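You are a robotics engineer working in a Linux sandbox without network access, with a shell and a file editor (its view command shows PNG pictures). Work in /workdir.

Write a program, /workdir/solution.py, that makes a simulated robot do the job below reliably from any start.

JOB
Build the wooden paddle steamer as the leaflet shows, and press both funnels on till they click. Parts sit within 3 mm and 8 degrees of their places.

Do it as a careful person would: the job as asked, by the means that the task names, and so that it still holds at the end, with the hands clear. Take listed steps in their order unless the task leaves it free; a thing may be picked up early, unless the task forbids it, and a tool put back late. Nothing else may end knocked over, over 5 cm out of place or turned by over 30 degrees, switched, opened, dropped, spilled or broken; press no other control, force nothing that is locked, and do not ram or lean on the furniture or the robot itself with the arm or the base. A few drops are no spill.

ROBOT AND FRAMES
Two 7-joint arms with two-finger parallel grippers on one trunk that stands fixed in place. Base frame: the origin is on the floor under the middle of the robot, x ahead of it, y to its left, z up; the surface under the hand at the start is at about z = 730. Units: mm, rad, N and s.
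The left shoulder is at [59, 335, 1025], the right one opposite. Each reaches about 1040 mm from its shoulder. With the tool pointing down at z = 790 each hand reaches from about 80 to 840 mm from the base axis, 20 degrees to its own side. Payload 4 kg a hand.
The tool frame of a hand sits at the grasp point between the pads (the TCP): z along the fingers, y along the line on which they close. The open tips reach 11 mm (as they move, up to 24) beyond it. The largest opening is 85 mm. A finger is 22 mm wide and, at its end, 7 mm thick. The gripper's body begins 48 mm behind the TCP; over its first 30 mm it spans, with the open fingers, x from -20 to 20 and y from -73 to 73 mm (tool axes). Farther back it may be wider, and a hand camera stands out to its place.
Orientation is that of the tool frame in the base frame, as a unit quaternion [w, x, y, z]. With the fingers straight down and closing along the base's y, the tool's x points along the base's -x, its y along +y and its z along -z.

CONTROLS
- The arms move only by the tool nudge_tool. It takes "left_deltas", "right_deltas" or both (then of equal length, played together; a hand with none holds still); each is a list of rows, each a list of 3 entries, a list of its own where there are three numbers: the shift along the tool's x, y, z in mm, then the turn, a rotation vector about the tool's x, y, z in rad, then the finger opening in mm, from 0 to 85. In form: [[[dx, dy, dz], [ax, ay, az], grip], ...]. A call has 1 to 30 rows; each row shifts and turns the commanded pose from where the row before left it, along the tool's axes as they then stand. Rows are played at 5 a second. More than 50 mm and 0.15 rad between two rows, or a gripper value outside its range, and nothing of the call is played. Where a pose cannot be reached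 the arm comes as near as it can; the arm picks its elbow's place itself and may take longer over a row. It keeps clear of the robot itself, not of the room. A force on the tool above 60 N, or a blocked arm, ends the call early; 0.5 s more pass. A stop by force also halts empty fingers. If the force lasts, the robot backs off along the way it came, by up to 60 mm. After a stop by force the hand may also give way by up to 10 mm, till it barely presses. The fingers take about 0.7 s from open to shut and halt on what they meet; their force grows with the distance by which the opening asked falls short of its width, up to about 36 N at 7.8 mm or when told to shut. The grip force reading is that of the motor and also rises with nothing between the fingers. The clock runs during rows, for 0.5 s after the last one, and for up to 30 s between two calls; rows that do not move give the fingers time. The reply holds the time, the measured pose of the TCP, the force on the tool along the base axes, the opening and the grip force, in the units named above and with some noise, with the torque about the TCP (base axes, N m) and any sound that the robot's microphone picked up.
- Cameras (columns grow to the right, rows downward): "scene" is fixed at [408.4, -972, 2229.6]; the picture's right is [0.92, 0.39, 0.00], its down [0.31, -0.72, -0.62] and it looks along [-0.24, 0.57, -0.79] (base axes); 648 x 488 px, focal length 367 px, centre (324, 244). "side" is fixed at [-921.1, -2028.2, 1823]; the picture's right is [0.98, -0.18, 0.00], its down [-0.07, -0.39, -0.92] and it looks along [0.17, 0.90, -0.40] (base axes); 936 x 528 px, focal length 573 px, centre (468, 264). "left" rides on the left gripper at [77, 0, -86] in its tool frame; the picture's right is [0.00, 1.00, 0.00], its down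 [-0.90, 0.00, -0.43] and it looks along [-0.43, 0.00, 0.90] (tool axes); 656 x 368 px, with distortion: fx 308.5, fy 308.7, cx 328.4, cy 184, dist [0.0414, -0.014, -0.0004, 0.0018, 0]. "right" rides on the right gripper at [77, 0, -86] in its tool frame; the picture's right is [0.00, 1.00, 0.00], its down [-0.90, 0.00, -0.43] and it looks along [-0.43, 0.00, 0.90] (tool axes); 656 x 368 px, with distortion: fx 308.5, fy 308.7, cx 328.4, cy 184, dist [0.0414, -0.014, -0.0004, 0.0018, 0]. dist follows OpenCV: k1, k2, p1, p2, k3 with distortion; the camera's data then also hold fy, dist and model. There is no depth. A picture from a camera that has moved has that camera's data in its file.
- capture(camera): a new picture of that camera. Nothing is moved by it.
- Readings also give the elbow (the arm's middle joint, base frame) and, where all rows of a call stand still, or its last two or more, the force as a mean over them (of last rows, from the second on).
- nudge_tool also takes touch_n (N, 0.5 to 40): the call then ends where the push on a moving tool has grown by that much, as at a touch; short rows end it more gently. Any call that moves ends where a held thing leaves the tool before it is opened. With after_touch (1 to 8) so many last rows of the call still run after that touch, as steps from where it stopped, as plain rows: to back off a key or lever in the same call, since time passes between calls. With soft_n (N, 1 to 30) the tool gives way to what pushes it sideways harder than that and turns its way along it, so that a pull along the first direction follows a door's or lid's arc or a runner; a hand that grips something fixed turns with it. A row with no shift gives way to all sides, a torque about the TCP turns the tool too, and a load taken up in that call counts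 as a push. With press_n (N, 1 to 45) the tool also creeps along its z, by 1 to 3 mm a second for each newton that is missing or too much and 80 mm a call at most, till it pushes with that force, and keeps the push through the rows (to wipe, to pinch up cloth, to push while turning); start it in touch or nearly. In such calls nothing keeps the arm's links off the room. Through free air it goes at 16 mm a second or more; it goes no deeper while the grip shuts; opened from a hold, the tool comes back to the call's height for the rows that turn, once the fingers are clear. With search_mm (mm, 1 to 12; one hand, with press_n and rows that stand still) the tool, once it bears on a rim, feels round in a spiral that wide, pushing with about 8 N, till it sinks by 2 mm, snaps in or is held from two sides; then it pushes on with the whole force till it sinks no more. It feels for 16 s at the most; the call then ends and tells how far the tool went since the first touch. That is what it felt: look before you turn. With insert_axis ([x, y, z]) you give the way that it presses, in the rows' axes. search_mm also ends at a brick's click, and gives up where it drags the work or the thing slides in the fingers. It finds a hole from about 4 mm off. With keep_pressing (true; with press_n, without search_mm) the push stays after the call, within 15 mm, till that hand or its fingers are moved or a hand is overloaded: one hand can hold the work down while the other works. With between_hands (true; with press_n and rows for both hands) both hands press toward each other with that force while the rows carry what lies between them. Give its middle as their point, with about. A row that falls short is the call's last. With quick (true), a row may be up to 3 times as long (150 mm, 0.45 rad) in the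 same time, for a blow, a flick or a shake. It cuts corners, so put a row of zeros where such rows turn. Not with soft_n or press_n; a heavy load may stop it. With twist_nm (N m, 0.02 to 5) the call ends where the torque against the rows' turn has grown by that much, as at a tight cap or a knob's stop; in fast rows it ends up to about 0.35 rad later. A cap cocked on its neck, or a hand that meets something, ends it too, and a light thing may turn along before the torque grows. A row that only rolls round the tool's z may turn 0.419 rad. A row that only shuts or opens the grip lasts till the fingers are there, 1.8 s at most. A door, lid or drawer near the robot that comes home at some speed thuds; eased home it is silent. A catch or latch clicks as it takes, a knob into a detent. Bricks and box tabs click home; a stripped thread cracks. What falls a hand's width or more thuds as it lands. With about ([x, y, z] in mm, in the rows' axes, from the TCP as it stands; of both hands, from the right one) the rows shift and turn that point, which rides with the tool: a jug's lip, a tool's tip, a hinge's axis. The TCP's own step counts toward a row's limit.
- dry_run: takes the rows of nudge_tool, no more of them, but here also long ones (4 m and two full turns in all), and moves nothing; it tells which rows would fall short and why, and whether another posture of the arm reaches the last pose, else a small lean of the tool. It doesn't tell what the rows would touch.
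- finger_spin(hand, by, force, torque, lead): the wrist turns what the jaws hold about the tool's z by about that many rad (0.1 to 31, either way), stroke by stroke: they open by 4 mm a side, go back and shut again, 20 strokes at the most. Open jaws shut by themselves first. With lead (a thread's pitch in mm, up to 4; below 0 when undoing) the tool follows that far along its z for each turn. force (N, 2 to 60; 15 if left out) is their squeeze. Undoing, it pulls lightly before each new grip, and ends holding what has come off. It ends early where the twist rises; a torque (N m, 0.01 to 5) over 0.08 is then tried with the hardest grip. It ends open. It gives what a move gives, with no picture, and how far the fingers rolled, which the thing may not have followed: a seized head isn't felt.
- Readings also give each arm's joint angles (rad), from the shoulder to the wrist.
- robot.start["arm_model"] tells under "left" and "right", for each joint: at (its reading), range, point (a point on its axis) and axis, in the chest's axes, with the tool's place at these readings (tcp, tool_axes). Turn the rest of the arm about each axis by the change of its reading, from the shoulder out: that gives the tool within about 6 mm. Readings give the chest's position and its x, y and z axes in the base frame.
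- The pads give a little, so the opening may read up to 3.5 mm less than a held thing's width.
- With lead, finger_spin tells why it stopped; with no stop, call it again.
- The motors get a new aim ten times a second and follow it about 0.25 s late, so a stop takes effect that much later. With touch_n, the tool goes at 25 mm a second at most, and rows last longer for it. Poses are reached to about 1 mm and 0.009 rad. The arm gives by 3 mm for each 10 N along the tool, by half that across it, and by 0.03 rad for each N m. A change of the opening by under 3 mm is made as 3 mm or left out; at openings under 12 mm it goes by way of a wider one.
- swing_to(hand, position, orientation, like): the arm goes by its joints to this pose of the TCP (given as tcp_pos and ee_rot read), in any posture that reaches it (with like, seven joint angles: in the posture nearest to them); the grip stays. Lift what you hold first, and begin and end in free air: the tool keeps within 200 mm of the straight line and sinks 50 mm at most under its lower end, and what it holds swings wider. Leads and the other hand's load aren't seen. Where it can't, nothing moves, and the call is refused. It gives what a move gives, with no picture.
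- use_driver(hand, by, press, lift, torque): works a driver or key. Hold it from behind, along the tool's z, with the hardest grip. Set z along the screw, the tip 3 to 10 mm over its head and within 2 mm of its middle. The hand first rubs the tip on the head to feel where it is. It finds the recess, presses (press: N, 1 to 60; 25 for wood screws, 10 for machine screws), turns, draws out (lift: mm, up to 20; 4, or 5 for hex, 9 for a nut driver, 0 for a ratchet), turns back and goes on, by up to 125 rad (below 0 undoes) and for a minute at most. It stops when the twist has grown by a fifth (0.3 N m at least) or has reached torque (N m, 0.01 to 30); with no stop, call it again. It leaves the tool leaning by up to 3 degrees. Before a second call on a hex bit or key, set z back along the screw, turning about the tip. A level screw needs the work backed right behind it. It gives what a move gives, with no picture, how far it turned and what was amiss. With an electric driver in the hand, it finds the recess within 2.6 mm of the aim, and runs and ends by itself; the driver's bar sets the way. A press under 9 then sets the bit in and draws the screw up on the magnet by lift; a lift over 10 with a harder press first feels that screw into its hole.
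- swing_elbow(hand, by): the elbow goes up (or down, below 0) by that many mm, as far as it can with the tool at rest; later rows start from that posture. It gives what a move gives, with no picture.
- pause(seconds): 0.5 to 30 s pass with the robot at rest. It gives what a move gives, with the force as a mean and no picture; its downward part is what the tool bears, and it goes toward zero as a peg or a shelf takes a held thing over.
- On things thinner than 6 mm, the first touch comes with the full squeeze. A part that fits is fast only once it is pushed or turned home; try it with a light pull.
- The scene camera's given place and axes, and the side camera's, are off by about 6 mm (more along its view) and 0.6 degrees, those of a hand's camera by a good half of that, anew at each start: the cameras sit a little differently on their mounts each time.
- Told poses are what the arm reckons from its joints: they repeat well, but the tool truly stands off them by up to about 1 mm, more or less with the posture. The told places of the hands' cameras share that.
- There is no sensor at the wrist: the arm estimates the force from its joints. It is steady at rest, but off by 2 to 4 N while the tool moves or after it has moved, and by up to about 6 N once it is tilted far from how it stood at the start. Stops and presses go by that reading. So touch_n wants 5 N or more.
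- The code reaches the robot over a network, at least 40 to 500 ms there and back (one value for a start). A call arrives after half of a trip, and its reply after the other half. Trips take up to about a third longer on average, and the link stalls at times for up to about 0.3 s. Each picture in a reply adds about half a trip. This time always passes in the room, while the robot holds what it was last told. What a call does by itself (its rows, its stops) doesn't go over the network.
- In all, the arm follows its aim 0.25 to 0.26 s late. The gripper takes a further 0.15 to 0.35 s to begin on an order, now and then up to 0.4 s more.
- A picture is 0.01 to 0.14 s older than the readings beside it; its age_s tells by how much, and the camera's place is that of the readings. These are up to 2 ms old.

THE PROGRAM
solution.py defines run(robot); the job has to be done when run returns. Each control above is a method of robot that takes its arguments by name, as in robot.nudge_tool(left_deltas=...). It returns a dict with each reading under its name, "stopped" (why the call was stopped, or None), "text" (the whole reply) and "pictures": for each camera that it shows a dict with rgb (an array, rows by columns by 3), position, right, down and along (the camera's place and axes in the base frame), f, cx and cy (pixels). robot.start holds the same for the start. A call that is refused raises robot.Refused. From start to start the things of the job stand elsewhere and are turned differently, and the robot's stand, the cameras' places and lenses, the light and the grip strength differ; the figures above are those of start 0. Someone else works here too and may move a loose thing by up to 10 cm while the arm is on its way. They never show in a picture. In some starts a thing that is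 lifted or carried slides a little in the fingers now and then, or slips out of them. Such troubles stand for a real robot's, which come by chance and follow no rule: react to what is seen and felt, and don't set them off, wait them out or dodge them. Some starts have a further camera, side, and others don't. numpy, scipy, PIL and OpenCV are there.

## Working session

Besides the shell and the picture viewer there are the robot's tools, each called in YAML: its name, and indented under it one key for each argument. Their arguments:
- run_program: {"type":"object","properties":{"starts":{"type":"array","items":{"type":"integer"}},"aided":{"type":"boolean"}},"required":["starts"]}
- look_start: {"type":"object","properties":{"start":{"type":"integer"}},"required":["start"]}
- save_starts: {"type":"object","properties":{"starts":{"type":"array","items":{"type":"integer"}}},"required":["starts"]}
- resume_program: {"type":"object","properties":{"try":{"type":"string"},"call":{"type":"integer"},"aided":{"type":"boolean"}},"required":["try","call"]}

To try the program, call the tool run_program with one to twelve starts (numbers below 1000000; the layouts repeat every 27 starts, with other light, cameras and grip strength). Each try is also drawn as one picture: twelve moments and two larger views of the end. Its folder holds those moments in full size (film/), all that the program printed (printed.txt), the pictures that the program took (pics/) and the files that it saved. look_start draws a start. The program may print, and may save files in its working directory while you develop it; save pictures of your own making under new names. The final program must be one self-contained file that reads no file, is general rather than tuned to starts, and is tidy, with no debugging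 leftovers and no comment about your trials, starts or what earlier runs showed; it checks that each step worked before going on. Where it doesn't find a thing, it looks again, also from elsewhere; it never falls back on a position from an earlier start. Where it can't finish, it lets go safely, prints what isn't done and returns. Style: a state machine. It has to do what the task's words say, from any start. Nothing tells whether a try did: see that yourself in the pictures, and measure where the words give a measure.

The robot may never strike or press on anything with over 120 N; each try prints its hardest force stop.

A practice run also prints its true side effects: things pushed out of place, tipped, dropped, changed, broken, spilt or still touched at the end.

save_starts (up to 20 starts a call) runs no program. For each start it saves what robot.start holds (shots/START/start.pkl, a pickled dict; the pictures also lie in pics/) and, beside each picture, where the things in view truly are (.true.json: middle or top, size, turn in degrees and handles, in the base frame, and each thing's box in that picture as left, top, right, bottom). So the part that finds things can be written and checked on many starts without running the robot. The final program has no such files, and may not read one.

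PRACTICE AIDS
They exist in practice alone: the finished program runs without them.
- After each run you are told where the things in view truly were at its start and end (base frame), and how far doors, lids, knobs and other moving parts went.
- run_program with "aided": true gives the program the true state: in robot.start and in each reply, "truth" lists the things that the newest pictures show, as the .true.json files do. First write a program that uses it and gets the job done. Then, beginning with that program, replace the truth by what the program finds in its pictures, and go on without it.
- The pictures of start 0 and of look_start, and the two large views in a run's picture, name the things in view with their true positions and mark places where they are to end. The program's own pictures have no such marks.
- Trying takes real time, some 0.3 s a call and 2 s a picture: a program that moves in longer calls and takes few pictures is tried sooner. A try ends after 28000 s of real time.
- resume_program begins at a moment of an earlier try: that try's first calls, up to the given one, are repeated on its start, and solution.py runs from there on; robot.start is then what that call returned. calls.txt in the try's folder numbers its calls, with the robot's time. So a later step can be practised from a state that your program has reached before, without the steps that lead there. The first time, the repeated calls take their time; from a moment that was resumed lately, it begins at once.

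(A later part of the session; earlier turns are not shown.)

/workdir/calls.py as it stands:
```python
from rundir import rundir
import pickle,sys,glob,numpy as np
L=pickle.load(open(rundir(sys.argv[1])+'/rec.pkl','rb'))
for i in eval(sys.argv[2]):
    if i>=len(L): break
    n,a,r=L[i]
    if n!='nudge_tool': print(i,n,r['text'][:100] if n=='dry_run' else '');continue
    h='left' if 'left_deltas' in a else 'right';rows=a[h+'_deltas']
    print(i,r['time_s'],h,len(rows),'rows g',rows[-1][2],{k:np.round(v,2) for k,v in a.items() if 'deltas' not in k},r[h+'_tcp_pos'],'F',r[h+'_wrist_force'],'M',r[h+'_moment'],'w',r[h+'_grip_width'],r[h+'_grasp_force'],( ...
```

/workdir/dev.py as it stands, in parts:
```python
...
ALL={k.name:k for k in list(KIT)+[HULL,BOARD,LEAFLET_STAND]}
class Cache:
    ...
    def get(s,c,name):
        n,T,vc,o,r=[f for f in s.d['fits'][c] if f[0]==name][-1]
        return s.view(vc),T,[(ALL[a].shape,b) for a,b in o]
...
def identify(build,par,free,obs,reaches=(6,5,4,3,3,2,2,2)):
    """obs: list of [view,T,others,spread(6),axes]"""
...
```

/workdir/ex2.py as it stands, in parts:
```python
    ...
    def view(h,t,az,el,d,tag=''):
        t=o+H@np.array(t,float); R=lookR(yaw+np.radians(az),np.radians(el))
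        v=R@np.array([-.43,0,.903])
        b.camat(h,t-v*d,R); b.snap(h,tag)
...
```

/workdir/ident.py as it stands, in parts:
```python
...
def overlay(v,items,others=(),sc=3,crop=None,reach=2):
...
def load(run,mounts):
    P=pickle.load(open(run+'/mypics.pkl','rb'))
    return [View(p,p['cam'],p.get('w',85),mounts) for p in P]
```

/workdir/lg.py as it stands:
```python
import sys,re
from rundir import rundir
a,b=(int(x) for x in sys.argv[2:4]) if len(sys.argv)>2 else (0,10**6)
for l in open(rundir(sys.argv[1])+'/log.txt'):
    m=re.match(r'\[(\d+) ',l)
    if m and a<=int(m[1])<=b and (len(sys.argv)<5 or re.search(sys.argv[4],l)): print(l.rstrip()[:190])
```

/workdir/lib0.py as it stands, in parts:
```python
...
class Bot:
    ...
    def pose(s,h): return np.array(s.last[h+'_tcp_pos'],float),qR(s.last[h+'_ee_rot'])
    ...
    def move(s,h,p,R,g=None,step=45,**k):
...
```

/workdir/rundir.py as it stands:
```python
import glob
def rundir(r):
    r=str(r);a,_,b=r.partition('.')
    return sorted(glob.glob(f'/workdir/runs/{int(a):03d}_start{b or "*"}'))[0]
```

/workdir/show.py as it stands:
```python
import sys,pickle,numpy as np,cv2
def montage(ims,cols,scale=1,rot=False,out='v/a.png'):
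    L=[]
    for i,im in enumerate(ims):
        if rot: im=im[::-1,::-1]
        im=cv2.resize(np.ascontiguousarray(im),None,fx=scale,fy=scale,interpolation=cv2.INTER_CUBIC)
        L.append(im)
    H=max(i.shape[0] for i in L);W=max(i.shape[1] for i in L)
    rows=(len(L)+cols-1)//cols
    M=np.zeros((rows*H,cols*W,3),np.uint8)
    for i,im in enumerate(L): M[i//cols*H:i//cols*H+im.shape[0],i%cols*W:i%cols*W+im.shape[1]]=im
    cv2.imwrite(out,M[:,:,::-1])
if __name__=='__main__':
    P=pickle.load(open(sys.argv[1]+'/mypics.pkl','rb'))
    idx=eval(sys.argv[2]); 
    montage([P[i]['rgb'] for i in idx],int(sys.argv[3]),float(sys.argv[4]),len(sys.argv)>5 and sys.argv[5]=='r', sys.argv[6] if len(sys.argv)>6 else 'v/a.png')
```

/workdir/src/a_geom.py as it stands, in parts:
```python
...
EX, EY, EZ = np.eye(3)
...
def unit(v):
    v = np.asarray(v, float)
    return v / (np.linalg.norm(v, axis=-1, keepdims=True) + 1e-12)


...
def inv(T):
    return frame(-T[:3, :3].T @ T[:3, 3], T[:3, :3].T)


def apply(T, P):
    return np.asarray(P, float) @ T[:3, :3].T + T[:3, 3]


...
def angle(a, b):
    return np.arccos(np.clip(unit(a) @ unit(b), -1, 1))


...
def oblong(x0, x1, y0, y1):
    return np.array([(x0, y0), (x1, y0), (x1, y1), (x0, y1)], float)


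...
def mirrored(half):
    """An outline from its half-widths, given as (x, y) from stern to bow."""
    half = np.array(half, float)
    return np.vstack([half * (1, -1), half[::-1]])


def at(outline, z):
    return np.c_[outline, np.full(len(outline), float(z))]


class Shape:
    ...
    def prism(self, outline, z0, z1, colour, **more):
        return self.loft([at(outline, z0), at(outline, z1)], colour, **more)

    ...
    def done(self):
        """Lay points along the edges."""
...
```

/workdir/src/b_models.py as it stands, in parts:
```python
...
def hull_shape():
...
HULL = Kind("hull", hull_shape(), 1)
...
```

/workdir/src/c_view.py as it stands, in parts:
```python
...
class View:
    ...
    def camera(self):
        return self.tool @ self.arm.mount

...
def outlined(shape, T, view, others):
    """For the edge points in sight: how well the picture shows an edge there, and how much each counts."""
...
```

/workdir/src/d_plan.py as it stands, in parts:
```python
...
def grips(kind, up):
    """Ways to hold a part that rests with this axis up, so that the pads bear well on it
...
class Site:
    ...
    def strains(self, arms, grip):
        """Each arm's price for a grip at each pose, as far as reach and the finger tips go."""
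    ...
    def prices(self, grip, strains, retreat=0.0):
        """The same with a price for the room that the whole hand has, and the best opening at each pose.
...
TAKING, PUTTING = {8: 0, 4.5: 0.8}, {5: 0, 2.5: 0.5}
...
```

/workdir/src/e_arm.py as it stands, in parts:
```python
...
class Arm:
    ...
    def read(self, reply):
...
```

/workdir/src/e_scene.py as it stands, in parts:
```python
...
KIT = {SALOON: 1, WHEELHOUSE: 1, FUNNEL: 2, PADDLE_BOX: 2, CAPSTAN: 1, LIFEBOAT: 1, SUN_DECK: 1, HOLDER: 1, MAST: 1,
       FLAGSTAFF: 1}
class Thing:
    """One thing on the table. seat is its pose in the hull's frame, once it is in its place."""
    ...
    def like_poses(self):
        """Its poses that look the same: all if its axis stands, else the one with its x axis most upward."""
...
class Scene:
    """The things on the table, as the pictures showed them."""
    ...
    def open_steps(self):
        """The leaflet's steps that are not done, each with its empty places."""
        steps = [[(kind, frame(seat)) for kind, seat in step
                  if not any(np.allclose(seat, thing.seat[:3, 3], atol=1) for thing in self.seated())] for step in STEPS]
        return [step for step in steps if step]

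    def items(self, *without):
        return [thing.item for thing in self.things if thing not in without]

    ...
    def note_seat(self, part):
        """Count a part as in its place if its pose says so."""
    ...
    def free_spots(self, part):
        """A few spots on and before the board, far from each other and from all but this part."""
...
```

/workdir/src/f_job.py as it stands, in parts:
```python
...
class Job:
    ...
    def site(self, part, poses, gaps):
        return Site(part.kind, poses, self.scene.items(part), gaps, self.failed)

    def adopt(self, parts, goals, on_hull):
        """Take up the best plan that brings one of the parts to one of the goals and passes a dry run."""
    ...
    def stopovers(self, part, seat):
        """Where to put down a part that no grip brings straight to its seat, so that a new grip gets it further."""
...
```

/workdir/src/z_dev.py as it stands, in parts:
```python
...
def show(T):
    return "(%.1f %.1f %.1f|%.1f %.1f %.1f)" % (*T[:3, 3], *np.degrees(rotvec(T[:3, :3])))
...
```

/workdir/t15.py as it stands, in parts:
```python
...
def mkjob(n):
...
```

View /workdir/v/a.png

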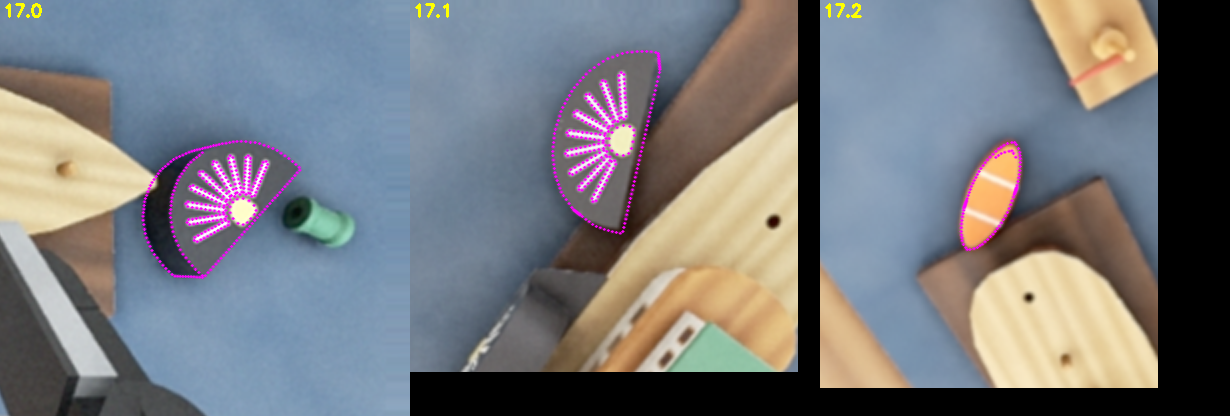

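```bash
cd /workdir && cat t15.py; cat > t19.py <<'E'
"""scene as known at the end of a run -> pickle"""
from dev import *
def scene_at(run,upto):
    C=Cache(run);f=[f for c in sorted(C.d['fits']) if c<=upto for f in C.d['fits'][c] if f[0] not in('hull','board')]
    return C,f
out={}
for r,n in(('17.0','paddle box'),('17.1','paddle box'),('17.2','lifeboat')):
    C=Cache(r);cs=sorted(C.d['fits'])
    F=[f for c in cs[-1:] for f in C.d['fits'][c] if f[0]==n and f[1][2,3]<780]
    f=max(F,key=lambda f:f[4][0]*f[4][1]);B=[g for c in cs for g in C.d['fits'][c] if g[0]=='board'][-1]
    out[r]=[(n,f[1]),('board',B[1])]+f[3];print(r,show(f[1]),f[1][2,:3],f[4])
pickle.dump(out,open('scenes17.pkl','wb'))
E
python t19.py; python lg.py 17.2 330 420 "lifeboat|TROUBLE|dry" | head -8
```

```text
from dev import *
import dev
VERBOSE.clear()
def mkjob(n):
    job=Job.__new__(Job);A=fake_arms()[::-1]
    for a,s in zip(A,(-1,1)): a.side=s
    job.arms=A;job.arm=A[0];job.failed=[];job.setbacks=0;job.feasible=lambda:True
    sc=job.scene=Scene();L,H=layout(n)
    for k,T in L:
        t=Thing(k)
        if k is HULL: sc.hull=t
        if k is BOARD:
            sc.board=t
            if T[0,1]<0: T=T@yawed(np.pi)
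        sc.move(t,T)
    return job
def place(job):
    p=job.part;p.pose=job.plan.goal;p.clicked=True
    if job.seat is not None: job.scene.note_seat(p)
if __name__=='__main__':
  for n in eval(sys.argv[1]):
    job=mkjob(n);out=[];t=time.time()
    for i in range(14):
        try: s=job.choose()
        except Trouble as e: out.append(str(e));break
        if s==job.inspect: break
        out.append('%s%s %.1f%s'%(job.part.kind.name[:3],job.arm.name[0].upper(),job.plan.price,'' if job.seat is not None else '*'));place(job)
    print(n,'%.0fs'%(time.time()-t),' '.join(out),flush=True)
17.0 (589.7 -341.2 749.5|44.0 98.8 98.0) [-0.01  1.   -0.  ] (np.float64(0.757717691116995), np.float64(0.9156683614400766))
17.1 (664.6 -147.1 761.7|73.7 98.3 80.0) [ 0.13  0.95 -0.29] (np.float64(0.6653703921465133), np.float64(1.0))
17.2 (580.4 303.6 738.6|0.0 0.1 45.2) [-0.  0.  1.] (np.float64(0.6834216527820327), np.float64(0.4154686267354386))
[330 569s] search lifeboat [0.66 0.56 0.56 0.48 0.47 0.44 0.44]
[330 569s]    seat lifeboat (100.5 -2.5 -51.7|0.2 0.0 -53.2)
[330 569s] TROUBLE choose no lifeboat can be taken (596.5 287.9 975.3|147.3 -100.7 3.9)
[339 590s]    check lifeboat 0.6 0.41 (-1.3 -1.8 -0.2|0.0 0.0 0.4)
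[339 590s]    seat lifeboat (99.5 -2.3 -50.8|0.1 0.1 -52.7)
[339 590s] TROUBLE choose no lifeboat can be taken (673.8 70.7 976.3|156.9 -85.4 3.0)
[348 604s]    check lifeboat 0.66 0.47 (0.8 0.3 -0.3|0.0 0.0 -0.0)
[348 604s]    seat lifeboat (100.2 -2.4 -51.4|0.2 0.0 -52.8)
```

```bash
cd /workdir && python - <<'E'
from dev import *
S=pickle.load(open('scenes17.pkl','rb'))
print([(n,T[:3,3].round().tolist()) for n,T in S['17.2']])
E
python lg.py 17.2 319 330 | cut -c1-130 | head -24; python lg.py 17.2 395 420 "found|search" | cut -c1-130 | head
```

```text
[('lifeboat', [580.0, 304.0, 739.0]), ('board', [662.0, 88.0, 738.0]), ('hull', [608.0, 80.0, 738.0]), ('leaflet', [844.0, 103.0, 730.0]), ('saloon block', [609.0, 77.0, 790.0]), ('funnel', [601.0, 138.0, 830.0]), ('funnel', [606.0, 96.0, 830.0]), ('paddle box', [551.0, 72.0, 790.0]), ('capstan', [630.0, -78.0, 790.0]), ('sun deck', [609.0, 77.0, 820.0]), ('mast holder', [657.0, 384.0, 738.0]), ('mast', [653.0, 411.0, 761.0]), ('flagstaff', [661.0, 356.0, 760.0]), ('wheelhouse', [615.0, 29.0, 830.0]), ('paddle box', [666.0, 88.0, 790.0])]
[319 557s] TROUBLE carry the part slipped out of the fingers (589.8 308.6 852.5|-153.6 -58.1 -9.8)
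[330 569s]    check hull 0.61 0.59 (0.4 0.8 1.0|-0.0 0.0 -0.2)
[330 569s]    check mast holder 0.9 0.9 (-0.3 -0.2 2.1|-0.0 -0.1 -0.3)
[330 569s]    check mast 0.55 0.99 (-0.5 -0.0 1.1|-0.1 0.0 1.2)
[330 569s]    check flagstaff 0.54 1.0 (-0.5 0.7 0.2|-0.0 -0.0 -1.3)
[330 569s] search lifeboat [0.66 0.56 0.56 0.48 0.47 0.44 0.44]
[330 569s]    found (580.2 305.0 739.3|-0.0 0.1 44.6) up [-0.  0.  1.]
[330 569s]    seat lifeboat (100.5 -2.5 -51.7|0.2 0.0 -53.2)
[330 569s]    seat mast (-440.1 98.6 -30.4|-0.2 0.1 0.0)
[330 569s]    seat flagstaff (-86.4 89.1 -30.3|-0.0 0.1 89.4)
[330 569s] TROUBLE choose no lifeboat can be taken (596.5 287.9 975.3|147.3 -100.7 3.9)
```

```bash
cd /workdir && cat > t20.py <<'E'
from t15 import *
S=pickle.load(open('scenes17.pkl','rb'))
def mk(L):
    job=mkjob(0);sc=job.scene=Scene()
    for n,T in L:
        t=Thing(ALL[n])
        if n=='hull': sc.hull=t
        if n=='board': sc.board=t
        sc.move(t,T)
    for _ in range(3):
        for t in sc.things:
            if t.kind in KIT and t.seat is None: sc.note_seat(t);t.clicked=True
    return job,sc.things[0]
if __name__=='__main__':
  for r,L in S.items():
    job,part=mk(L);sc=job.scene;k=part.kind
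    src=job.site(part,part.like_poses(),TAKING);G=grips(k,src.up);ok=[]
    for g in G:
        s=src.strains(job.arms,g);p,o=src.prices(g,s)
        if np.isfinite(p).any(): ok.append((g.width,round(np.degrees(angle(-EZ,(src.poses[0]@g.tool)[:3,2]))),round(g.price,1),round(p.min(),1)))
    print(r,src.up,len(G),'grips;',sum(np.isfinite(src.strains(job.arms,g)).any() for g in G),'reach;',len(ok),sorted(ok,key=lambda o:o[2]+o[3])[:5],[s.round().tolist() for s in sc.free_spots(part)])
    t=time.time();seat=[s for kk,s in sc.open_steps()[0] if kk is k][0]
    print('  ',[(p[0][2,:3].round(1).tolist(),len(p),job.adopt([part],p,h)) for p,h in job.stopovers(part,sc.hull.pose@seat)],time.time()-t)
E
python t20.py
```

```text
17.0 (np.float64(0.01), np.float64(-1.0), np.float64(-0.0)) 264 grips; 216 reach; 170 [(76, 1, np.float64(1.7), np.float64(0.0)), (76, 1, np.float64(1.9), np.float64(0.0)), (76, 8, np.float64(2.0), np.float64(0.0)), (76, 8, np.float64(2.0), np.float64(0.0)), (76, 8, np.float64(2.1), np.float64(0.0))] [[718.0, -391.0, 737.0], [426.0, -310.0, 728.0], [445.0, -171.0, 728.0], [757.0, -255.0, 737.0]]
   [([-0.0, 0.0, 1.0], 16, False), ([-0.0, 1.0, 0.0], 8, False), ([-0.0, 0.0, 1.0], 16, False), ([-0.0, 1.0, 0.0], 8, False), ([-0.0, 0.0, 1.0], 16, False), ([-0.0, 1.0, 0.0], 8, False), ([-0.0, 0.0, 1.0], 16, False), ([-0.0, 1.0, 0.0], 8, False)] 20.40929937362671
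17.1 (np.float64(0.13), np.float64(0.95), np.float64(-0.29)) 946 grips; 219 reach; 0 [] [[747.0, -318.0, 737.0], [756.0, -138.0, 737.0], [764.0, 41.0, 737.0], [416.0, -122.0, 729.0]]
   [([-0.0, 0.0, 1.0], 16, False), ([-0.0, 1.0, 0.0], 8, False), ([-0.0, 0.0, 1.0], 16, False), ([-0.0, 1.0, 0.0], 8, False), ([-0.0, 0.0, 1.0], 16, False), ([-0.0, 1.0, 0.0], 7, False), ([-0.0, 0.0, 1.0], 16, False), ([-0.0, 1.0, 0.0], 8, False)] 15.10111927986145
17.2 (0, 0, 1) 78 grips; 30 reach; 0 [] [[517.0, 392.0, 738.0], [737.0, 260.0, 738.0], [777.0, -179.0, 739.0], [643.0, -237.0, 739.0]]
   [([-0.0, 0.0, 1.0], 16, False), ([-0.0, 0.0, 1.0], 16, False), ([-0.0, 0.0, 1.0], 14, False), ([-0.0, 0.0, 1.0], 16, False)] 2.243022918701172
```

```bash
cd /workdir && for r in 15 20 21; do grep -B6 -A16 "TROUBLE release" runs/018_start$r/log.txt | grep -E "off|TROUBLE|==|(check|seat) (paddle|flag)|left" | cut -c1-120 | head -9; echo; done; cat sub.py
```

```text
[169 318s]    off (7.2 -5.5 0.3|-0.8 -0.0 0.1)
[173 323s]    check paddle box 0.38 1.0 (4.8 -1.3 2.4|-0.0 -3.4 0.6)
[173 323s]    seat paddle box (4.8 -1.3 2.4|-0.0 -3.4 0.6)
[173 323s]    seat paddle box (4.8 114.7 2.4|-0.0 -3.4 0.6)
[173 323s] TROUBLE release the paddle box is not seen in its place (671.2 51.9 860.5|177.6 7.5 -13.6)
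[183 338s]    check paddle box 0.52 1.0 (0.4 -1.4 0.0|0.2 -0.6 -0.6)
[183 338s]    check paddle box 0.58 0.62 (-0.2 -0.8 -0.1|-0.0 -0.0 -0.2)
[183 338s]    check flagstaff 0.61 0.93 (-0.7 -0.8 0.6|0.0 0.0 -0.3)
[183 338s]    seat paddle box (1.1 0.6 2.4|0.2 -3.9 -0.0)

[274 450s]    off (-1.0 -0.2 -0.8|1.7 -0.9 -0.3)
[278 454s]    check flagstaff 0.66 0.99 (-0.2 -0.3 0.2|-0.0 0.1 6.5)
[278 454s]    seat flagstaff (-0.2 -0.3 0.2|-0.0 0.1 6.5)
[278 454s] TROUBLE release the flagstaff is not seen in its place (616.0 243.5 871.1|159.0 -84.0 2.7)
[289 471s]    check flagstaff 0.64 1.0 (-0.6 -0.1 -0.2|0.1 0.3 -0.9)
[289 471s]    seat flagstaff (-0.1 -0.4 -0.4|-0.0 0.4 5.1)
[289 471s] == flagstaff left 1.7 w 14 lean [1, 0] [ 0.    0.   25.89] 30 24 
[294 476s]    check flagstaff 0.69 0.99 (0.5 0.1 0.5|-0.3 -0.2 0.7)
[297 482s]    check flagstaff 0.75 0.85 (0.4 0.3 -0.6|0.2 -0.4 0.5)

[374 702s]    off (-1.1 -1.0 -0.6|1.7 -0.3 -0.2)
[378 707s]    check flagstaff 0.54 0.99 (-0.4 -0.4 0.2|-0.0 0.2 5.6)
[378 707s]    seat flagstaff (-0.4 -0.4 0.2|-0.0 0.2 5.6)
[378 707s] TROUBLE release the flagstaff is not seen in its place (603.6 196.1 871.2|-155.6 89.1 -2.0)
[389 724s]    check flagstaff 0.44 1.0 (-0.1 -0.3 -0.3|-0.3 0.0 -0.3)
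[389 724s]    seat flagstaff (0.2 -0.8 -0.3|-0.4 0.1 4.9)
[389 724s] == flagstaff left 1.7 w 14 lean [1, 0] [ 0.    0.   25.89] 30 24 
[394 736s]    check flagstaff 0.53 0.98 (0.7 -0.6 -1.3|-0.2 -0.7 -0.3)
[397 742s]    check flagstaff 0.78 0.89 (-0.1 0.7 -1.0|1.0 0.8 -0.2)

def sub(f,a,b):
    s=open('/workdir/src/'+f).read();assert s.count(a)==1,(s.count(a),a);open('/workdir/src/'+f,'w').write(s.replace(a,b))
def between(f,a,b,new):
    s=open('/workdir/src/'+f).read();i=s.index(a);j=s.index(b,i) if b else len(s);open('/workdir/src/'+f,'w').write(s[:i]+new+s[j:])
```

```bash
cd /workdir && python lg.py 18.15 150 173 | cut -c1-150; python calls.py 18.15 "range(163,172)" | cut -c1-200; for r in 15 16 17 18 19 20 21 22; do grep -A22 "== flagstaff" runs/018_start$r/log.txt | grep -E "check flag|width|held|seat flag" | head -7 | sed -E 's/\[[^]]*\] *//; s/flagstaff//' | cut -c1-60 | tr '\n' ';' ; echo; done
```

```text
[150 282s]    check hull 0.83 0.41 (-0.0 0.1 -0.3|-0.0 -0.0 0.0)
[150 282s]    check wheelhouse 0.69 1.0 (-0.1 0.2 -1.4|0.1 1.6 -0.0)
[150 282s]    seat wheelhouse (-0.1 0.2 -1.4|0.1 1.6 -0.0)
[150 282s] == paddle box left 3.3 w 76 lean [8, 8] [-0.    7.53 17.36] 85 85
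[157 298s]    check paddle box 0.62 1.0 (-0.4 -0.7 -0.1|-0.1 -0.0 -0.3)
[159 303s] at take (0.8 0.3 -0.0|-0.0 -0.2 -0.1) [ 1.   0.  -2.7]
[160 303s]    check paddle box 0.53 0.99 (-0.1 -0.2 -0.1|-0.1 0.0 -0.2)
[161 305s] width 75.9 [ 0.7  0.2 -2.8]
[164 311s] held 0.67 (-1.2 0.0 0.7|-0.1 2.8 0.3) 0.74 (-1.6 0.1 1.1|-0.2 3.8 0.2)
[164 311s]    check hull 0.39 0.61 (-0.0 -0.9 1.0|0.0 -0.0 0.1)
[164 311s]    off (-0.5 0.2 33.1|3.0 0.1 -0.4)
[166 313s] held 0.66 (-1.2 0.0 0.7|-0.2 2.8 0.2) 0.73 (-1.4 0.1 1.0|-0.2 3.9 0.2)
[166 313s]    check hull 0.3 0.49 (-0.5 0.1 0.0|-0.0 -0.0 -0.2)
[166 313s]    off (0.4 -0.4 13.3|0.0 -0.0 0.3)
[167 317s] insert False [0.38 0.09 0.75] [ 1.9 -0.2  1.5]
[168 318s] push 12 {}  [-3.3  1.8 10.5] 808.5
[168 318s] left [ 0.88  0.29 -0.05]
[169 318s] held 0.74 (-1.3 0.2 0.4|0.3 1.9 -0.1) 0.75 (-1.3 0.2 0.4|0.3 2.2 -0.1)
[169 318s]    check hull 0.15 0.4 (-0.0 0.2 -0.1|-0.0 -0.0 -0.1)
[169 318s]    check hull 0.3 0.42 (-6.8 5.8 -0.1|0.0 -0.0 0.0)
[169 318s]    off (7.2 -5.5 0.3|-0.8 -0.0 0.1)
[173 323s]    check hull 0.19 0.64 (1.9 -2.1 0.1|-0.0 0.0 -0.1)
[173 323s]    check paddle box 0.38 1.0 (4.8 -1.3 2.4|-0.0 -3.4 0.6)
[173 323s]    seat paddle box (4.8 -1.3 2.4|-0.0 -3.4 0.6)
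[173 323s]    seat paddle box (4.8 114.7 2.4|-0.0 -3.4 0.6)
[173 323s] TROUBLE release the paddle box is not seen in its place (671.2 51.9 860.5|177.6 7.5 -13.6)
163 311.0 left 17 rows g 0.0 {} [666.4, 52.1, 841.7] F [-0.4, -0.4, -1.2] M [0.12, -0.11, 0.1] w 75.9 31.2  [] 
164 capture 
165 313.1 left 2 rows g 0.0 {} [666.4, 51.2, 821.9] F [1.9, 0.5, -1.7] M [0.01, 0.31, 0.16] w 75.9 31.0  [] 
166 capture 
167 316.6 left 9 rows g 0.0 {'touch_n': np.int64(12)} [667.1, 51.6, 809.3] F [1.9, -0.2, 1.5] M [0.21, 0.46, 0.12] w 75.9 32.0  [] 
168 318.1 left 4 rows g 0.0 {'press_n': np.int64(12), 'insert_axis': array([0.2 , 0.  , 0.98])} [667.6, 51.8, 808.5] F [-3.3, 1.8, 10.5] M [0.19, 0.41, 0.22] w 75.9 32.0  [] 
169 capture 
170 320.7 left 1 rows g 85.0 {} [667.7, 52.0, 808.4] F [0.5, 0.2, -2.4] M [0.12, 0.32, 0.13] w 85.1 0.0  [] 
171 321.9 left 2 rows g 85.0 {} [672.0, 52.3, 822.3] F [0.5, 0.9, -3.0] M [-0.12, 0.38, 0.19] w 85.1 0.1  [] 
check  0.68 1.0 (-0.0 1.0 -0.0|-0.1 -0.0 -1.1);check  0.68 0.8 (-0.0 0.0 -0.1|-0.0 -0.0 0.9);width 13.7 [-0.5  0.5  0. ];held 0.42 (0.0 0.3 0.0|0.1 0.1 -0.0) 0.43 (-1.0 0.3 1.1|0.1 ;held 0.44 (0.1 0.3 0.1|0.0 0.2 -0.0) 0.45 (-0.6 0.3 0.2|0.1 ;held 0.28 (0.1 0.2 0.2|0.0 0.1 -0.0) 0.27 (-1.2 0.2 1.2|0.1 ;check  0.65 0.99 (-0.5 -0.1 -0.4|-0.2 0.0 2.9);
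check  0.7 0.99 (-0.1 0.0 0.0|-0.1 -0.0 1.5);check  0.66 0.76 (0.4 0.3 -0.0|-0.0 -0.0 0.7);width 13.5 [1.1 0.  1.6];held 0.46 (-0.2 -0.3 -0.3|-0.1 0.2 -0.0) 0.48 (-1.1 -0.2 -0.;held 0.42 (-0.2 -0.3 -0.3|-0.2 0.3 -0.0) 0.44 (-0.9 -0.2 -0.;held 0.33 (-0.2 -0.2 -0.3|-0.1 0.1 -0.0) 0.33 (0.8 -0.2 -0.4;check  0.67 0.99 (-0.1 -0.2 -0.2|-0.1 0.2 3.4);
check  0.51 0.99 (0.4 -0.3 0.1|-0.0 -0.0 -4.6);check  0.55 0.85 (0.3 0.2 -0.1|-0.0 -0.0 0.4);width 14.0 [-0.6  0.9  0. ];held 0.32 (-0.0 0.3 0.1|0.2 0.2 -0.0) 0.36 (-1.1 0.3 0.6|0.2;held 0.35 (-0.0 0.3 0.1|0.2 0.2 -0.0) 0.37 (-0.4 0.3 0.0|0.3;held 0.27 (-0.0 0.3 0.1|0.1 0.2 -0.0) 0.29 (-0.6 0.2 0.2|0.3;check  0.41 0.99 (-0.1 -0.3 -0.5|-0.2 0.4 1.2);
check  0.72 1.0 (-0.0 1.5 -0.1|-0.1 0.0 -0.1);check  0.71 0.8 (0.1 0.2 -0.0|-0.0 -0.0 0.3);width 13.9 [-0.7  0.4  0.8];held 0.49 (-0.0 0.5 -0.1|0.2 0.2 -0.0) 0.52 (-0.2 0.4 -0.1|0;held 0.48 (0.0 0.5 -0.1|0.3 0.3 -0.0) 0.53 (-0.2 0.4 -0.0|0.;held 0.38 (-0.0 0.5 -0.1|0.2 0.1 -0.0) 0.41 (-0.3 0.4 0.1|0.;check  0.58 0.99 (0.1 -0.6 -0.4|-0.2 0.1 2.1);
check  0.64 1.0 (-0.2 0.2 0.0|-0.0 -0.0 -1.7);check  0.58 0.89 (0.4 0.3 -0.0|-0.0 -0.0 0.8);width 14.0 [ 0.8 -0.7  0.5];held 0.54 (-0.2 -0.2 -0.4|-0.1 0.0 -0.0) 0.53 (0.0 -0.2 -0.7;held 0.58 (-0.2 -0.2 -0.3|-0.1 0.2 -0.1) 0.6 (-0.4 -0.2 -0.2;held 0.49 (-0.2 -0.2 -0.3|-0.1 0.3 -0.1) 0.5 (-0.3 -0.2 -0.5;check  0.52 1.0 (-0.4 -0.6 -0.2|-0.1 0.3 0.5);
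check  0.71 0.99 (-0.5 -0.2 0.1|-0.1 -0.1 -2.7);check  0.69 0.82 (0.0 0.0 -0.0|-0.0 0.0 0.6);width 14.0 [-1.4 -1.9  1. ];held 0.47 (0.1 0.3 0.2|0.1 -0.0 -0.0) 0.48 (-0.4 0.4 -0.0|0.;held 0.44 (0.1 0.3 0.2|0.1 0.1 -0.0) 0.44 (0.1 0.3 0.2|0.1 0;push 10 {'search_mm': 3}  sank and bears again, or is held f;held 0.39 (0.1 -0.0 0.1|-0.1 0.1 -0.0) 0.39 (0.9 -0.0 -3.5|-;
check  0.62 0.99 (-0.2 0.9 0.0|-0.0 0.0 -3.2);check  0.69 0.79 (0.3 -0.3 0.0|-0.0 -0.0 1.2);width 14.1 [ 0.8 -0.3  3. ];held 0.48 (0.2 0.6 0.2|0.3 0.1 -0.0) 0.52 (-0.8 0.6 0.3|0.2 ;held 0.46 (0.2 0.6 0.2|0.3 0.2 -0.0) 0.52 (-0.9 0.6 0.3|0.3 ;push 10 {'search_mm': 3}  sank and bears again, or is held f;held 0.4 (0.1 0.3 0.3|0.2 0.1 -0.0) 0.44 (-1.3 0.4 0.7|0.1 4;
check  0.75 0.99 (0.0 -0.1 0.0|-0.1 -0.0 0.3);check  0.73 0.77 (-0.2 0.1 0.0|-0.0 -0.0 0.2);width 14.0 [-1.3  1.   2.2];held 0.56 (0.1 0.4 -0.1|0.3 0.1 -0.0) 0.55 (-0.2 0.4 -0.0|0.;held 0.56 (0.1 0.4 -0.1|0.2 0.2 -0.0) 0.57 (0.1 0.4 -0.1|0.4;held 0.45 (0.1 0.4 -0.1|0.2 0.1 -0.0) 0.46 (-0.4 0.5 0.2|0.1;check  0.66 0.99 (-0.3 -0.4 -0.1|-0.4 -0.1 1.5);
```

```bash
cd /workdir && cat > t18.py <<'E'
from tr import *
C=Cache('18.15');ims=[]
for c,i in ((166,0),(169,0),(169,-1)):
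    F=[f for f in C.d['fits'][c] if f[0]=='hull'];f=F[0] if i==0 else max(F,key=lambda f:f[4][0]);v=C.view(f[2]);o=[(ALL[a].shape,b) for a,b in f[3]]
    e,w=outlined(HULL.shape,f[1],v,o);print(c,round(f[4][0],2),'edges',np.average(e,weights=w).round(2),v.arm.board_tint)
    ims.append(overlay(v,[(HULL.shape,f[1])],1,o))
montage(ims,3)
import re
for d in sorted(glob.glob('runs/01[68]_*')):
    s=np.array([float(m) for m in re.findall(r'check hull (\S+)',open(d+'/log.txt').read())]);print(d[5:],np.sort(s)[:6],np.median(s))
E
python t18.py
```

```text
166 0.3 edges 0.54 [-0.14  0.18  1.83]
169 0.15 edges 0.28 [-0.14  0.18  1.74]
169 0.3 edges 0.71 [-0.14  0.18  1.74]
016_start11 [0.23 0.32 0.33 0.48 0.5  0.53] 0.72
016_start13 [0.23 0.27 0.28 0.36 0.37 0.5 ] 0.66
016_start4 [0.49 0.49 0.5  0.54 0.57 0.57] 0.72
016_start9 [0.38 0.48 0.5  0.52 0.52 0.56] 0.68
018_start15 [0.15 0.19 0.3  0.3  0.39 0.46] 0.71
018_start16 [0.19 0.28 0.34 0.42 0.48 0.57] 0.72
018_start17 [0.21 0.24 0.25 0.27 0.46 0.49] 0.64
018_start18 [0.23 0.25 0.26 0.26 0.31 0.31] 0.65
018_start19 [0.24 0.27 0.35 0.44 0.44 0.45] 0.68
018_start20 [0.46 0.47 0.5  0.51 0.51 0.51] 0.71
018_start21 [0.42 0.49 0.49 0.5  0.51 0.51] 0.65
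018_start22 [0.23 0.26 0.27 0.31 0.4  0.46] 0.685
```

View /workdir/v/a.png

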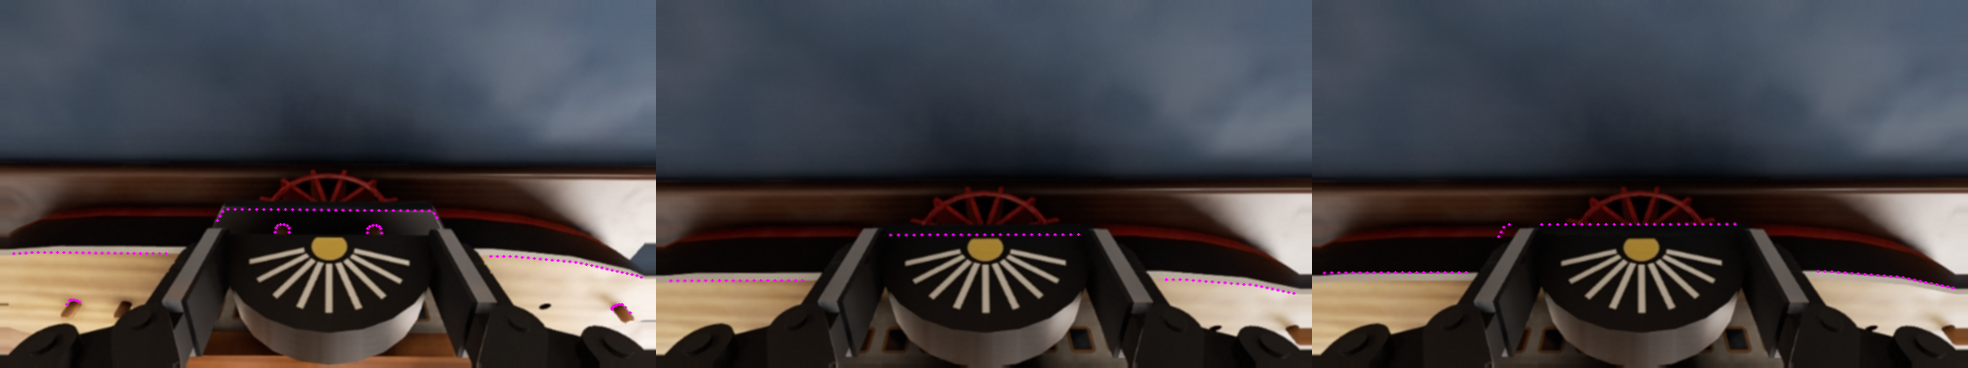

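```bash
cd /workdir && sed -n 110,246p src/a_geom.py
```

```text
class Shape:
    """A rigid thing: convex solids, and the edges that a camera may see on it."""

    def __init__(self, spacing=2.5, grain=1.8, skin=0.25):
        self.spacing, self.grain, self.skin = spacing, grain, skin
        self.solids = []
        self.volumes = []
        self.faces = []
        self.marks = []
        self.lines = []

    def loft(self, rings, colours, edges=True, cap=None):
        """Add a convex solid through rings of corners, with a colour for each band."""
        rings = [np.asarray(r, float) for r in rings]
        if isinstance(colours, str):
            colours = [colours] * (len(rings) - 1)
        corners = np.vstack(rings)
        middle = corners.mean(0)
        solid = ConvexHull(corners)
        planes = solid.equations[np.unique(solid.equations.round(3), axis=0, return_index=True)[1]]
        self.volumes.append(solid.volume)
        self.solids.append((corners, planes, middle, np.linalg.norm(corners - middle, axis=1).max()))

        def face(poly, colour):
            n = unit(np.cross(poly - poly.mean(0), np.roll(poly, -1, 0) - poly.mean(0)).sum(0))
            n = n if n @ (poly.mean(0) - middle) > 0 else -n
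            self.faces.append((poly, n, colour))
            return n, colour

        count = len(rings[0])
        bands = [[face(rings[0], colours[0])] * count]
        for a, b, colour in zip(rings, rings[1:], colours):
            bands.append([face(np.array([a[i - 1], a[i], b[i], b[i - 1]]), colour) for i in range(count)])
        bands.append([face(rings[-1], cap or colours[-1])] * count)
        if edges:
            for k, ring in enumerate(rings):
                for i in range(count):
                    self._line(ring[i - 1], ring[i], bands[k][i], bands[k + 1][i])
                    if k:
                        self._line(rings[k - 1][i], ring[i], bands[k][i], bands[k][(i + 1) % count])
        return self

    def _line(self, a, b, one, other):
        self.lines.append((a, b, one[0], other[0], one[1] != other[1]))

    def prism(self, outline, z0, z1, colour, **more):
        return self.loft([at(outline, z0), at(outline, z1)], colour, **more)

    def turned(self, profile, colours, x=0.0, y=0.0, n=24, **more):
        return self.loft([at(circle(r, x, y, n), z) for r, z in profile], colours, **more)

    def mark(self, poly, normal, colour, edges=True):
        """Add a painted patch or the mouth of a hole."""
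        poly, normal = np.asarray(poly, float), np.asarray(normal, float)
        self.marks.append((poly, normal))
        self.faces.append((poly + 0.05 * normal, normal, colour))
        if edges:
            self.lines += [(poly[i - 1], poly[i], normal, normal, True) for i in range(len(poly))]
        return self

    def done(self):
        """Lay points along the edges."""
        self.corners = np.vstack([s[0] for s in self.solids])
        self.middle = (self.corners.min(0) + self.corners.max(0)) / 2
        self.mass_centre = np.average([(s[0].min(0) + s[0].max(0)) / 2 for s in self.solids], 0, self.volumes)
        self.radius = np.linalg.norm(self.corners - self.middle, axis=1).max()
        a, b, n1, n2, painted = map(np.array, zip(*self.lines))
        length = np.linalg.norm(b - a, axis=1)
        counts = np.maximum(1, np.round(length / self.spacing)).astype(int)
        k = np.repeat(np.arange(len(a)), counts)
        t = np.concatenate([(np.arange(c) + 0.5) / c for c in counts])[:, None]
        self.points = a[k] * (1 - t) + b[k] * t
        self.tangents, self.n1, self.n2, self.painted = unit(b - a)[k], n1[k], n2[k], painted[k]
        self.sharp = self.painted | ((self.n1 * self.n2).sum(1) < 0.5)
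        self.weights = np.minimum(1, length / counts / self.spacing)[k]
        return self

    @cached_property
    def buried(self):
        """Which edge points lie inside a solid, or in the joint between two."""
        return self.holds(self.points + 0.3 * self.n1) & self.holds(self.points + 0.3 * self.n2)

    def holds(self, P, depth=0.0):
        """Which points lie inside, by more than this depth."""
        inside = np.zeros(len(P), bool)
        for _, planes, _, _ in self.solids:
            inside |= (P @ planes[:, :3].T + planes[:, 3] < -depth).all(1)
        return inside

    @cached_property
    def surface(self):
        """Points all over the outside, about one grain apart."""
        found = []
        for poly, _, _ in self.faces:
            for i in range(1, len(poly) - 1):
                a, b, c = poly[0], poly[i], poly[i + 1]
                steps = [int(np.linalg.norm(d) / self.grain * 1.5) + 2 for d in (c - b, max(b - a, c - a, key=np.linalg.norm))]
                u, v = (g.reshape(-1, 1) for g in np.meshgrid(*(np.linspace(0, 1, n) for n in steps)))
                found.append(a + v * (b - a + u * (c - b)))
        P = np.vstack([self.corners] + found)
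        return P[np.unique(np.round(P / self.grain), axis=0, return_index=True)[1]]

    @cached_property
    def paint(self):
        """Evenly spread points on the outside, with their normals and colours."""
        random = np.random.default_rng(0)
        tiles = [(poly[[0, i, i + 1]], normal, colour) for poly, normal, colour in self.faces if colour
                 for i in range(1, len(poly) - 1)]
        corners, normals, colours = map(np.array, zip(*tiles))
        area = np.linalg.norm(np.cross(corners[:, 1] - corners[:, 0], corners[:, 2] - corners[:, 0]), axis=1)
        k = random.choice(len(area), 700, p=area / area.sum())
        P = np.einsum("ij,ijk->ik", random.dirichlet((1, 1, 1), len(k)), corners[k])
        covered = self.holds(P + 0.3 * normals[k])
        for poly, normal in self.marks:
            side = np.cross(np.roll(poly, -1, 0) - poly, P[:, None] - poly) @ normal
            covered |= (abs((P - poly[0]) @ normal + 0.5) < 0.52) & ((side > 0).all(1) | (side < 0).all(1))
        k, P = k[~covered], P[~covered]
        return P, normals[k], np.array([list(COLOURS).index(c) for c in colours[k]])

    def hides(self, eye, P):
        """Which points lie behind or inside this shape, seen from eye (all in its own frame)."""
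        hidden = np.zeros(len(P), bool)
        D = P - eye
        DD = (D * D).sum(1)
        for _, planes, middle, radius in self.solids:
            t = np.clip(D @ (middle - eye) / DD, 0, 1)
            miss = np.linalg.norm(eye - middle + D * t[:, None], axis=1)
            near = np.flatnonzero(~hidden & (miss < radius + 2 * abs(self.skin)))
            if len(near):
                start = planes[:, :3] @ eye + planes[:, 3] + self.skin
                slope = D[near] @ planes[:, :3].T
                t = -start / np.where(abs(slope) < 1e-9, 1e-9, slope)
                enter = np.where(slope < 0, t, 0).max(1)
                leave = np.where(slope >= 0, t, 1).min(1)
                hidden[near] = enter < np.minimum(leave, 1)
        return hidden
```

```bash
cd /workdir && cat > t21.py <<'E'
from dev import *
deck = mirrored([(-200.2, 12.4), (-196.3, 22.2), (-186.5, 31.1), (-168.1, 38.3), (-137.8, 41.3), (87.2, 41.3),(120, 37.3), (155.3, 27.2), (182.2, 14.3), (200.2, 2.4)])
obs=[]
for r in('18.15','18.17','18.20','18.22','16.9'):
    C=Cache(r);good=None;mine=[]
    for c in sorted(C.d['fits']):
        F=[f for f in C.d['fits'][c] if f[0]=='hull']
        if not F or c<45 or F[0][2]!=c: continue
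        f=F[0];v=C.view(c);e=apply(inv(f[1]),v.camera[:3,3])
        if f[4][0]>.3: mine.append(((abs(e[1])-41)/(e[2]-52),c,v,f))
    mine.sort(key=lambda m:-m[0]);print(r,[(round(m[0],2),m[1]) for m in mine[:6]])
    for m in mine[:6:2]: obs.append([m[2],m[3][1],[(ALL[a].shape,b) for a,b in m[3][3]],(1,1,.5,.001,.001,.003),np.eye(3)])
def build(p):
    s=hull_shape()
    for z,sx,sy in((p['wz'],p['wx'],p['wy']),(p['rz'],p['rx'],p['ry'])):
        ring=at(deck*(sx/200.2,sy/41.3),z)
        for i in range(len(ring)):
            n=unit(np.cross(ring[i]-ring[i-1],EZ)); s.lines.append((ring[i-1],ring[i],n,n,True))
    return s.done()
if __name__=='__main__':
    p=identify(build,dict(wz=47,wx=200.2,wy=41.3,rz=18,rx=195,ry=38),['wz','wx','wy','rz','rx','ry'],obs)
    sh=build(p);ims=[]
    for o in obs[::3][:4]:
        v=o[0];v.rgb=255*(np.clip(v.rgb,0,255)/255)**.55;ims.append(overlay(v,[(sh,o[1])],1,o[2]))
    montage(ims,2,1.3)
E
python t21.py | head -9
```

```text
18.15 [(np.float64(0.9), 164), (np.float64(0.14), 274), (np.float64(0.13), 122), (np.float64(0.12), 271), (np.float64(0.11), 269), (np.float64(0.1), 278)]
18.17 [(np.float64(-0.02), 280), (np.float64(-0.04), 273), (np.float64(-0.04), 271), (np.float64(-0.04), 276), (np.float64(-0.11), 116), (np.float64(-0.12), 107)]
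18.20 [(np.float64(0.27), 206), (np.float64(0.23), 201), (np.float64(0.22), 199), (np.float64(0.18), 210), (np.float64(0.1), 156), (np.float64(0.09), 153)]
18.22 [(np.float64(1.12), 186), (np.float64(0.89), 177), (np.float64(0.16), 137), (np.float64(0.06), 101), (np.float64(0.06), 103), (np.float64(0.05), 109)]
16.9 [(np.float64(0.35), 197), (np.float64(0.3), 194), (np.float64(0.26), 192), (np.float64(0.24), 201), (np.float64(0.13), 242), (np.float64(0.11), 239)]
res [0.45 0.35 0.3  0.36 0.37 0.33 0.55 0.47 0.3  0.39 0.28 0.35 0.6  0.44 0.35]
wz=48.270(0.33), wx=193.583(0.63), wy=42.050(0.14), rz=16.290(0.47), rx=184.962(0.54), ry=37.660(0.16)
[[-0.11 -0.12  0.05 -0.01 -0.02  0.05]
 [ 0.    0.01 -0.01 -0.01 -0.01 -0.  ]
```

View /workdir/v/a.png

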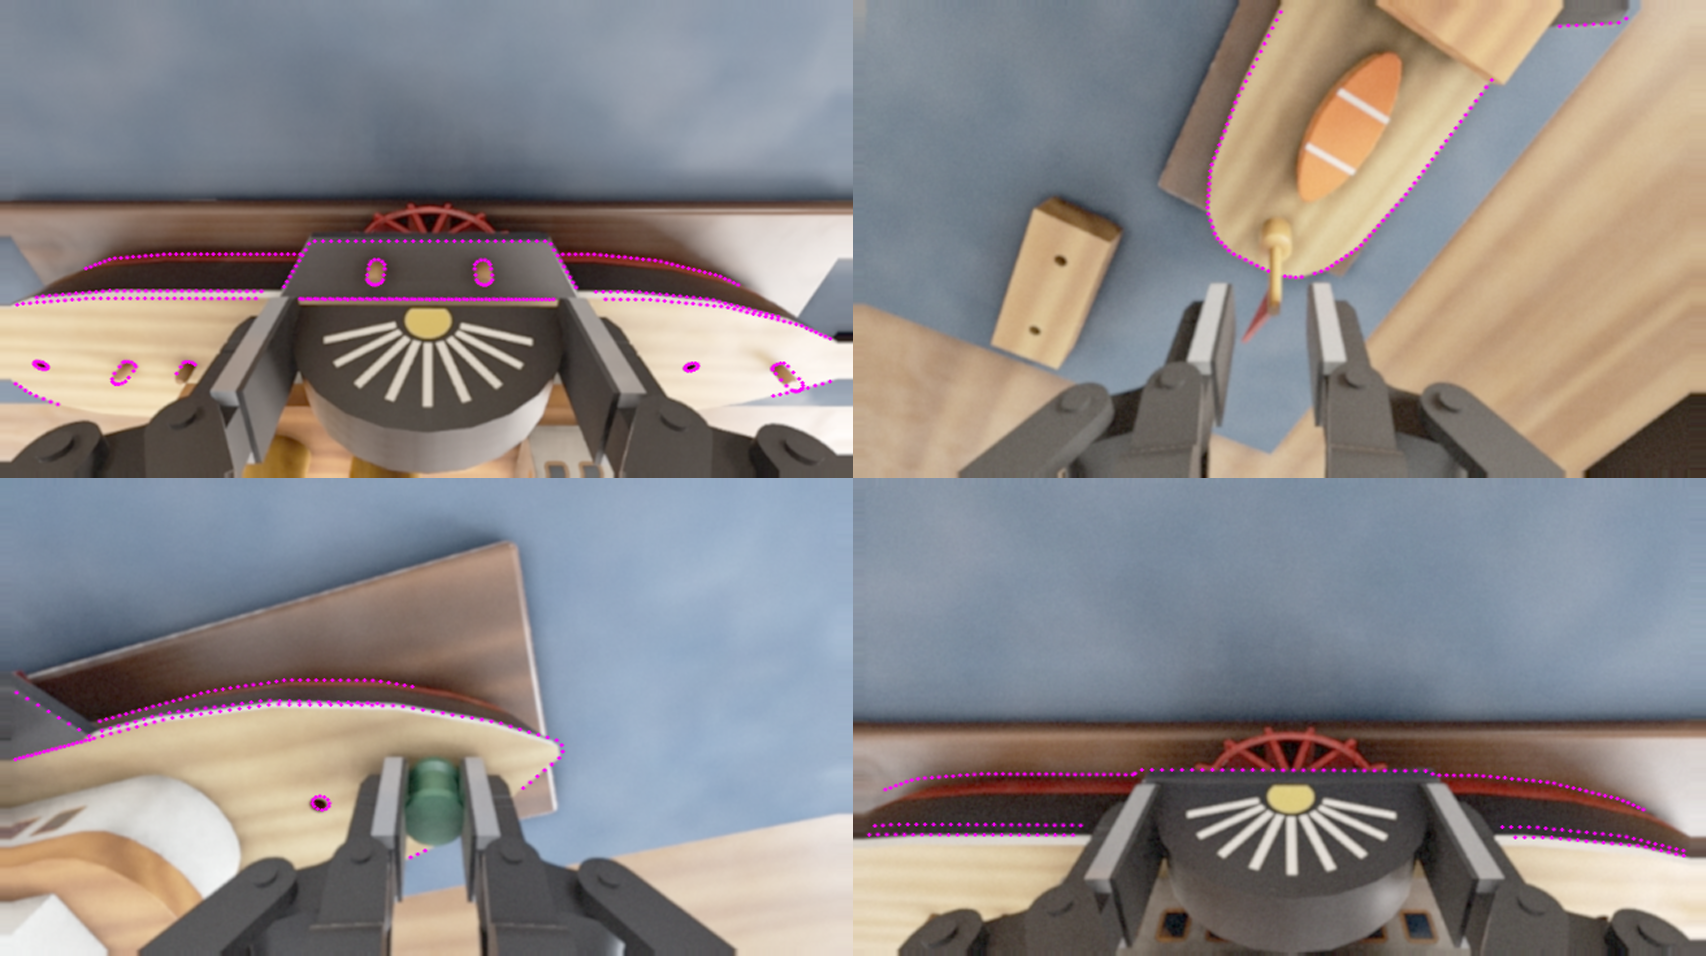

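```bash
cd /workdir && cat > t21.py <<'E'
from dev import *
deck = mirrored([(-200.2, 12.4), (-196.3, 22.2), (-186.5, 31.1), (-168.1, 38.3), (-137.8, 41.3), (87.2, 41.3),(120, 37.3), (155.3, 27.2), (182.2, 14.3), (200.2, 2.4)])
obs=[]
for r in('18.15','18.16','18.17','18.18','18.19','18.20','18.22','16.9','16.11','16.13'):
    C=Cache(r);mine=[];L=open(rundir(r)+'/log.txt').read().splitlines()
    firsts=[int(L[i+1][1:].split()[0]) for i,l in enumerate(L) if '] width' in l]
    for c in firsts:
        F=[f for f in C.d['fits'].get(c,[]) if f[0]=='hull']
        if not F: continue
        f=F[0];v=C.view(c);e=apply(inv(f[1]),v.camera[:3,3])
        mine.append((max(abs(e[1])-41,abs(e[0])-200)/(e[2]-52),c,v,f))
    mine.sort(key=lambda m:-m[0]);print(r,[(round(float(m[0]),2),m[1],round(float(m[3][4][0]),2)) for m in mine[:4]])
    for m in mine[:2]: obs.append([m[2],m[3][1],[(ALL[a].shape,b) for a,b in m[3][3]],(1,1,.5,.001,.001,.003),np.eye(3)])
def build(p):
    s=hull_shape()
    ring=at(deck*(1-p['in']/200.2,1-p['in']/41.3),p['wz'])
    for i in range(len(ring)):
        n=unit(np.cross(ring[i]-ring[i-1],EZ)); s.lines.append((ring[i-1],ring[i],n,n,True))
    s.prism(oblong(-p['cx'],p['cx'],-p['cy'],p['cy']),0,p['cz'],'brown');s.solids.pop();s.volumes.pop();s.solids.pop(0);s.volumes.pop(0)
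    return s.done()
if __name__=='__main__':
    p=identify(build,{'wz':46,'in':0,'cx':205,'cy':60,'cz':10},['wz','in','cx','cy','cz'],obs,(4,3,3,2,2,2))
    sh=build(p);ims=[]
    for o in [obs[i] for i in(2,3,11,12)]:
        v=o[0];v.rgb=255*(np.clip(v.rgb,0,255)/255)**.7;ims.append(overlay(v,[(sh,o[1])],1,o[2]))
    montage(ims,2,1.2)
E
python t21.py | head -12
```

```text
18.15 [(0.9, 164, 0.39), (0.31, 240, 0.5), (0.22, 217, 0.86), (0.11, 269, 0.77)]
18.16 [(0.94, 176, 0.17), (0.18, 219, 0.82), (0.17, 84, 0.66), (-0.01, 285, 0.81)]
18.17 [(0.89, 151, 0.12), (-0.01, 241, 0.72), (-0.04, 271, 0.77), (-0.12, 107, 0.68)]
18.18 [(0.84, 149, 0.39), (0.23, 310, 0.31), (0.06, 83, 0.66), (-0.04, 105, 0.67)]
18.19 [(0.9, 154, 0.45), (0.23, 195, 0.67), (-0.0, 240, 0.76), (-0.12, 261, 0.57)]
18.20 [(0.22, 199, 0.47), (0.09, 151, 0.51), (-0.03, 301, 0.79), (-0.04, 267, 0.73)]
18.22 [(0.89, 177, 0.4), (0.06, 101, 0.6), (0.02, 289, 0.71), (0.01, 267, 0.78)]
16.9 [(0.26, 192, 0.56), (0.11, 237, 0.69), (-0.01, 171, 0.67), (-0.03, 150, 0.0)]
16.11 [(0.88, 150, 0.27), (0.07, 84, 0.69), (0.02, 193, 0.87), (-0.0, 261, 0.78)]
16.13 [(0.89, 164, 0.36), (0.23, 211, 0.64), (0.11, 256, 0.71), (-0.01, 277, 0.75)]
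res [0.43 0.48 0.52 0.28 0.67 0.26 0.44 0.11 0.45 0.43 0.48 0.61 0.45 0.36 0.39 0.43 0.5  0.31 0.42 0.45]
wz=45.844(0.17), in=1.381(0.09), cx=204.700(0.10), cy=59.854(0.04), cz=10.456(0.08)
```

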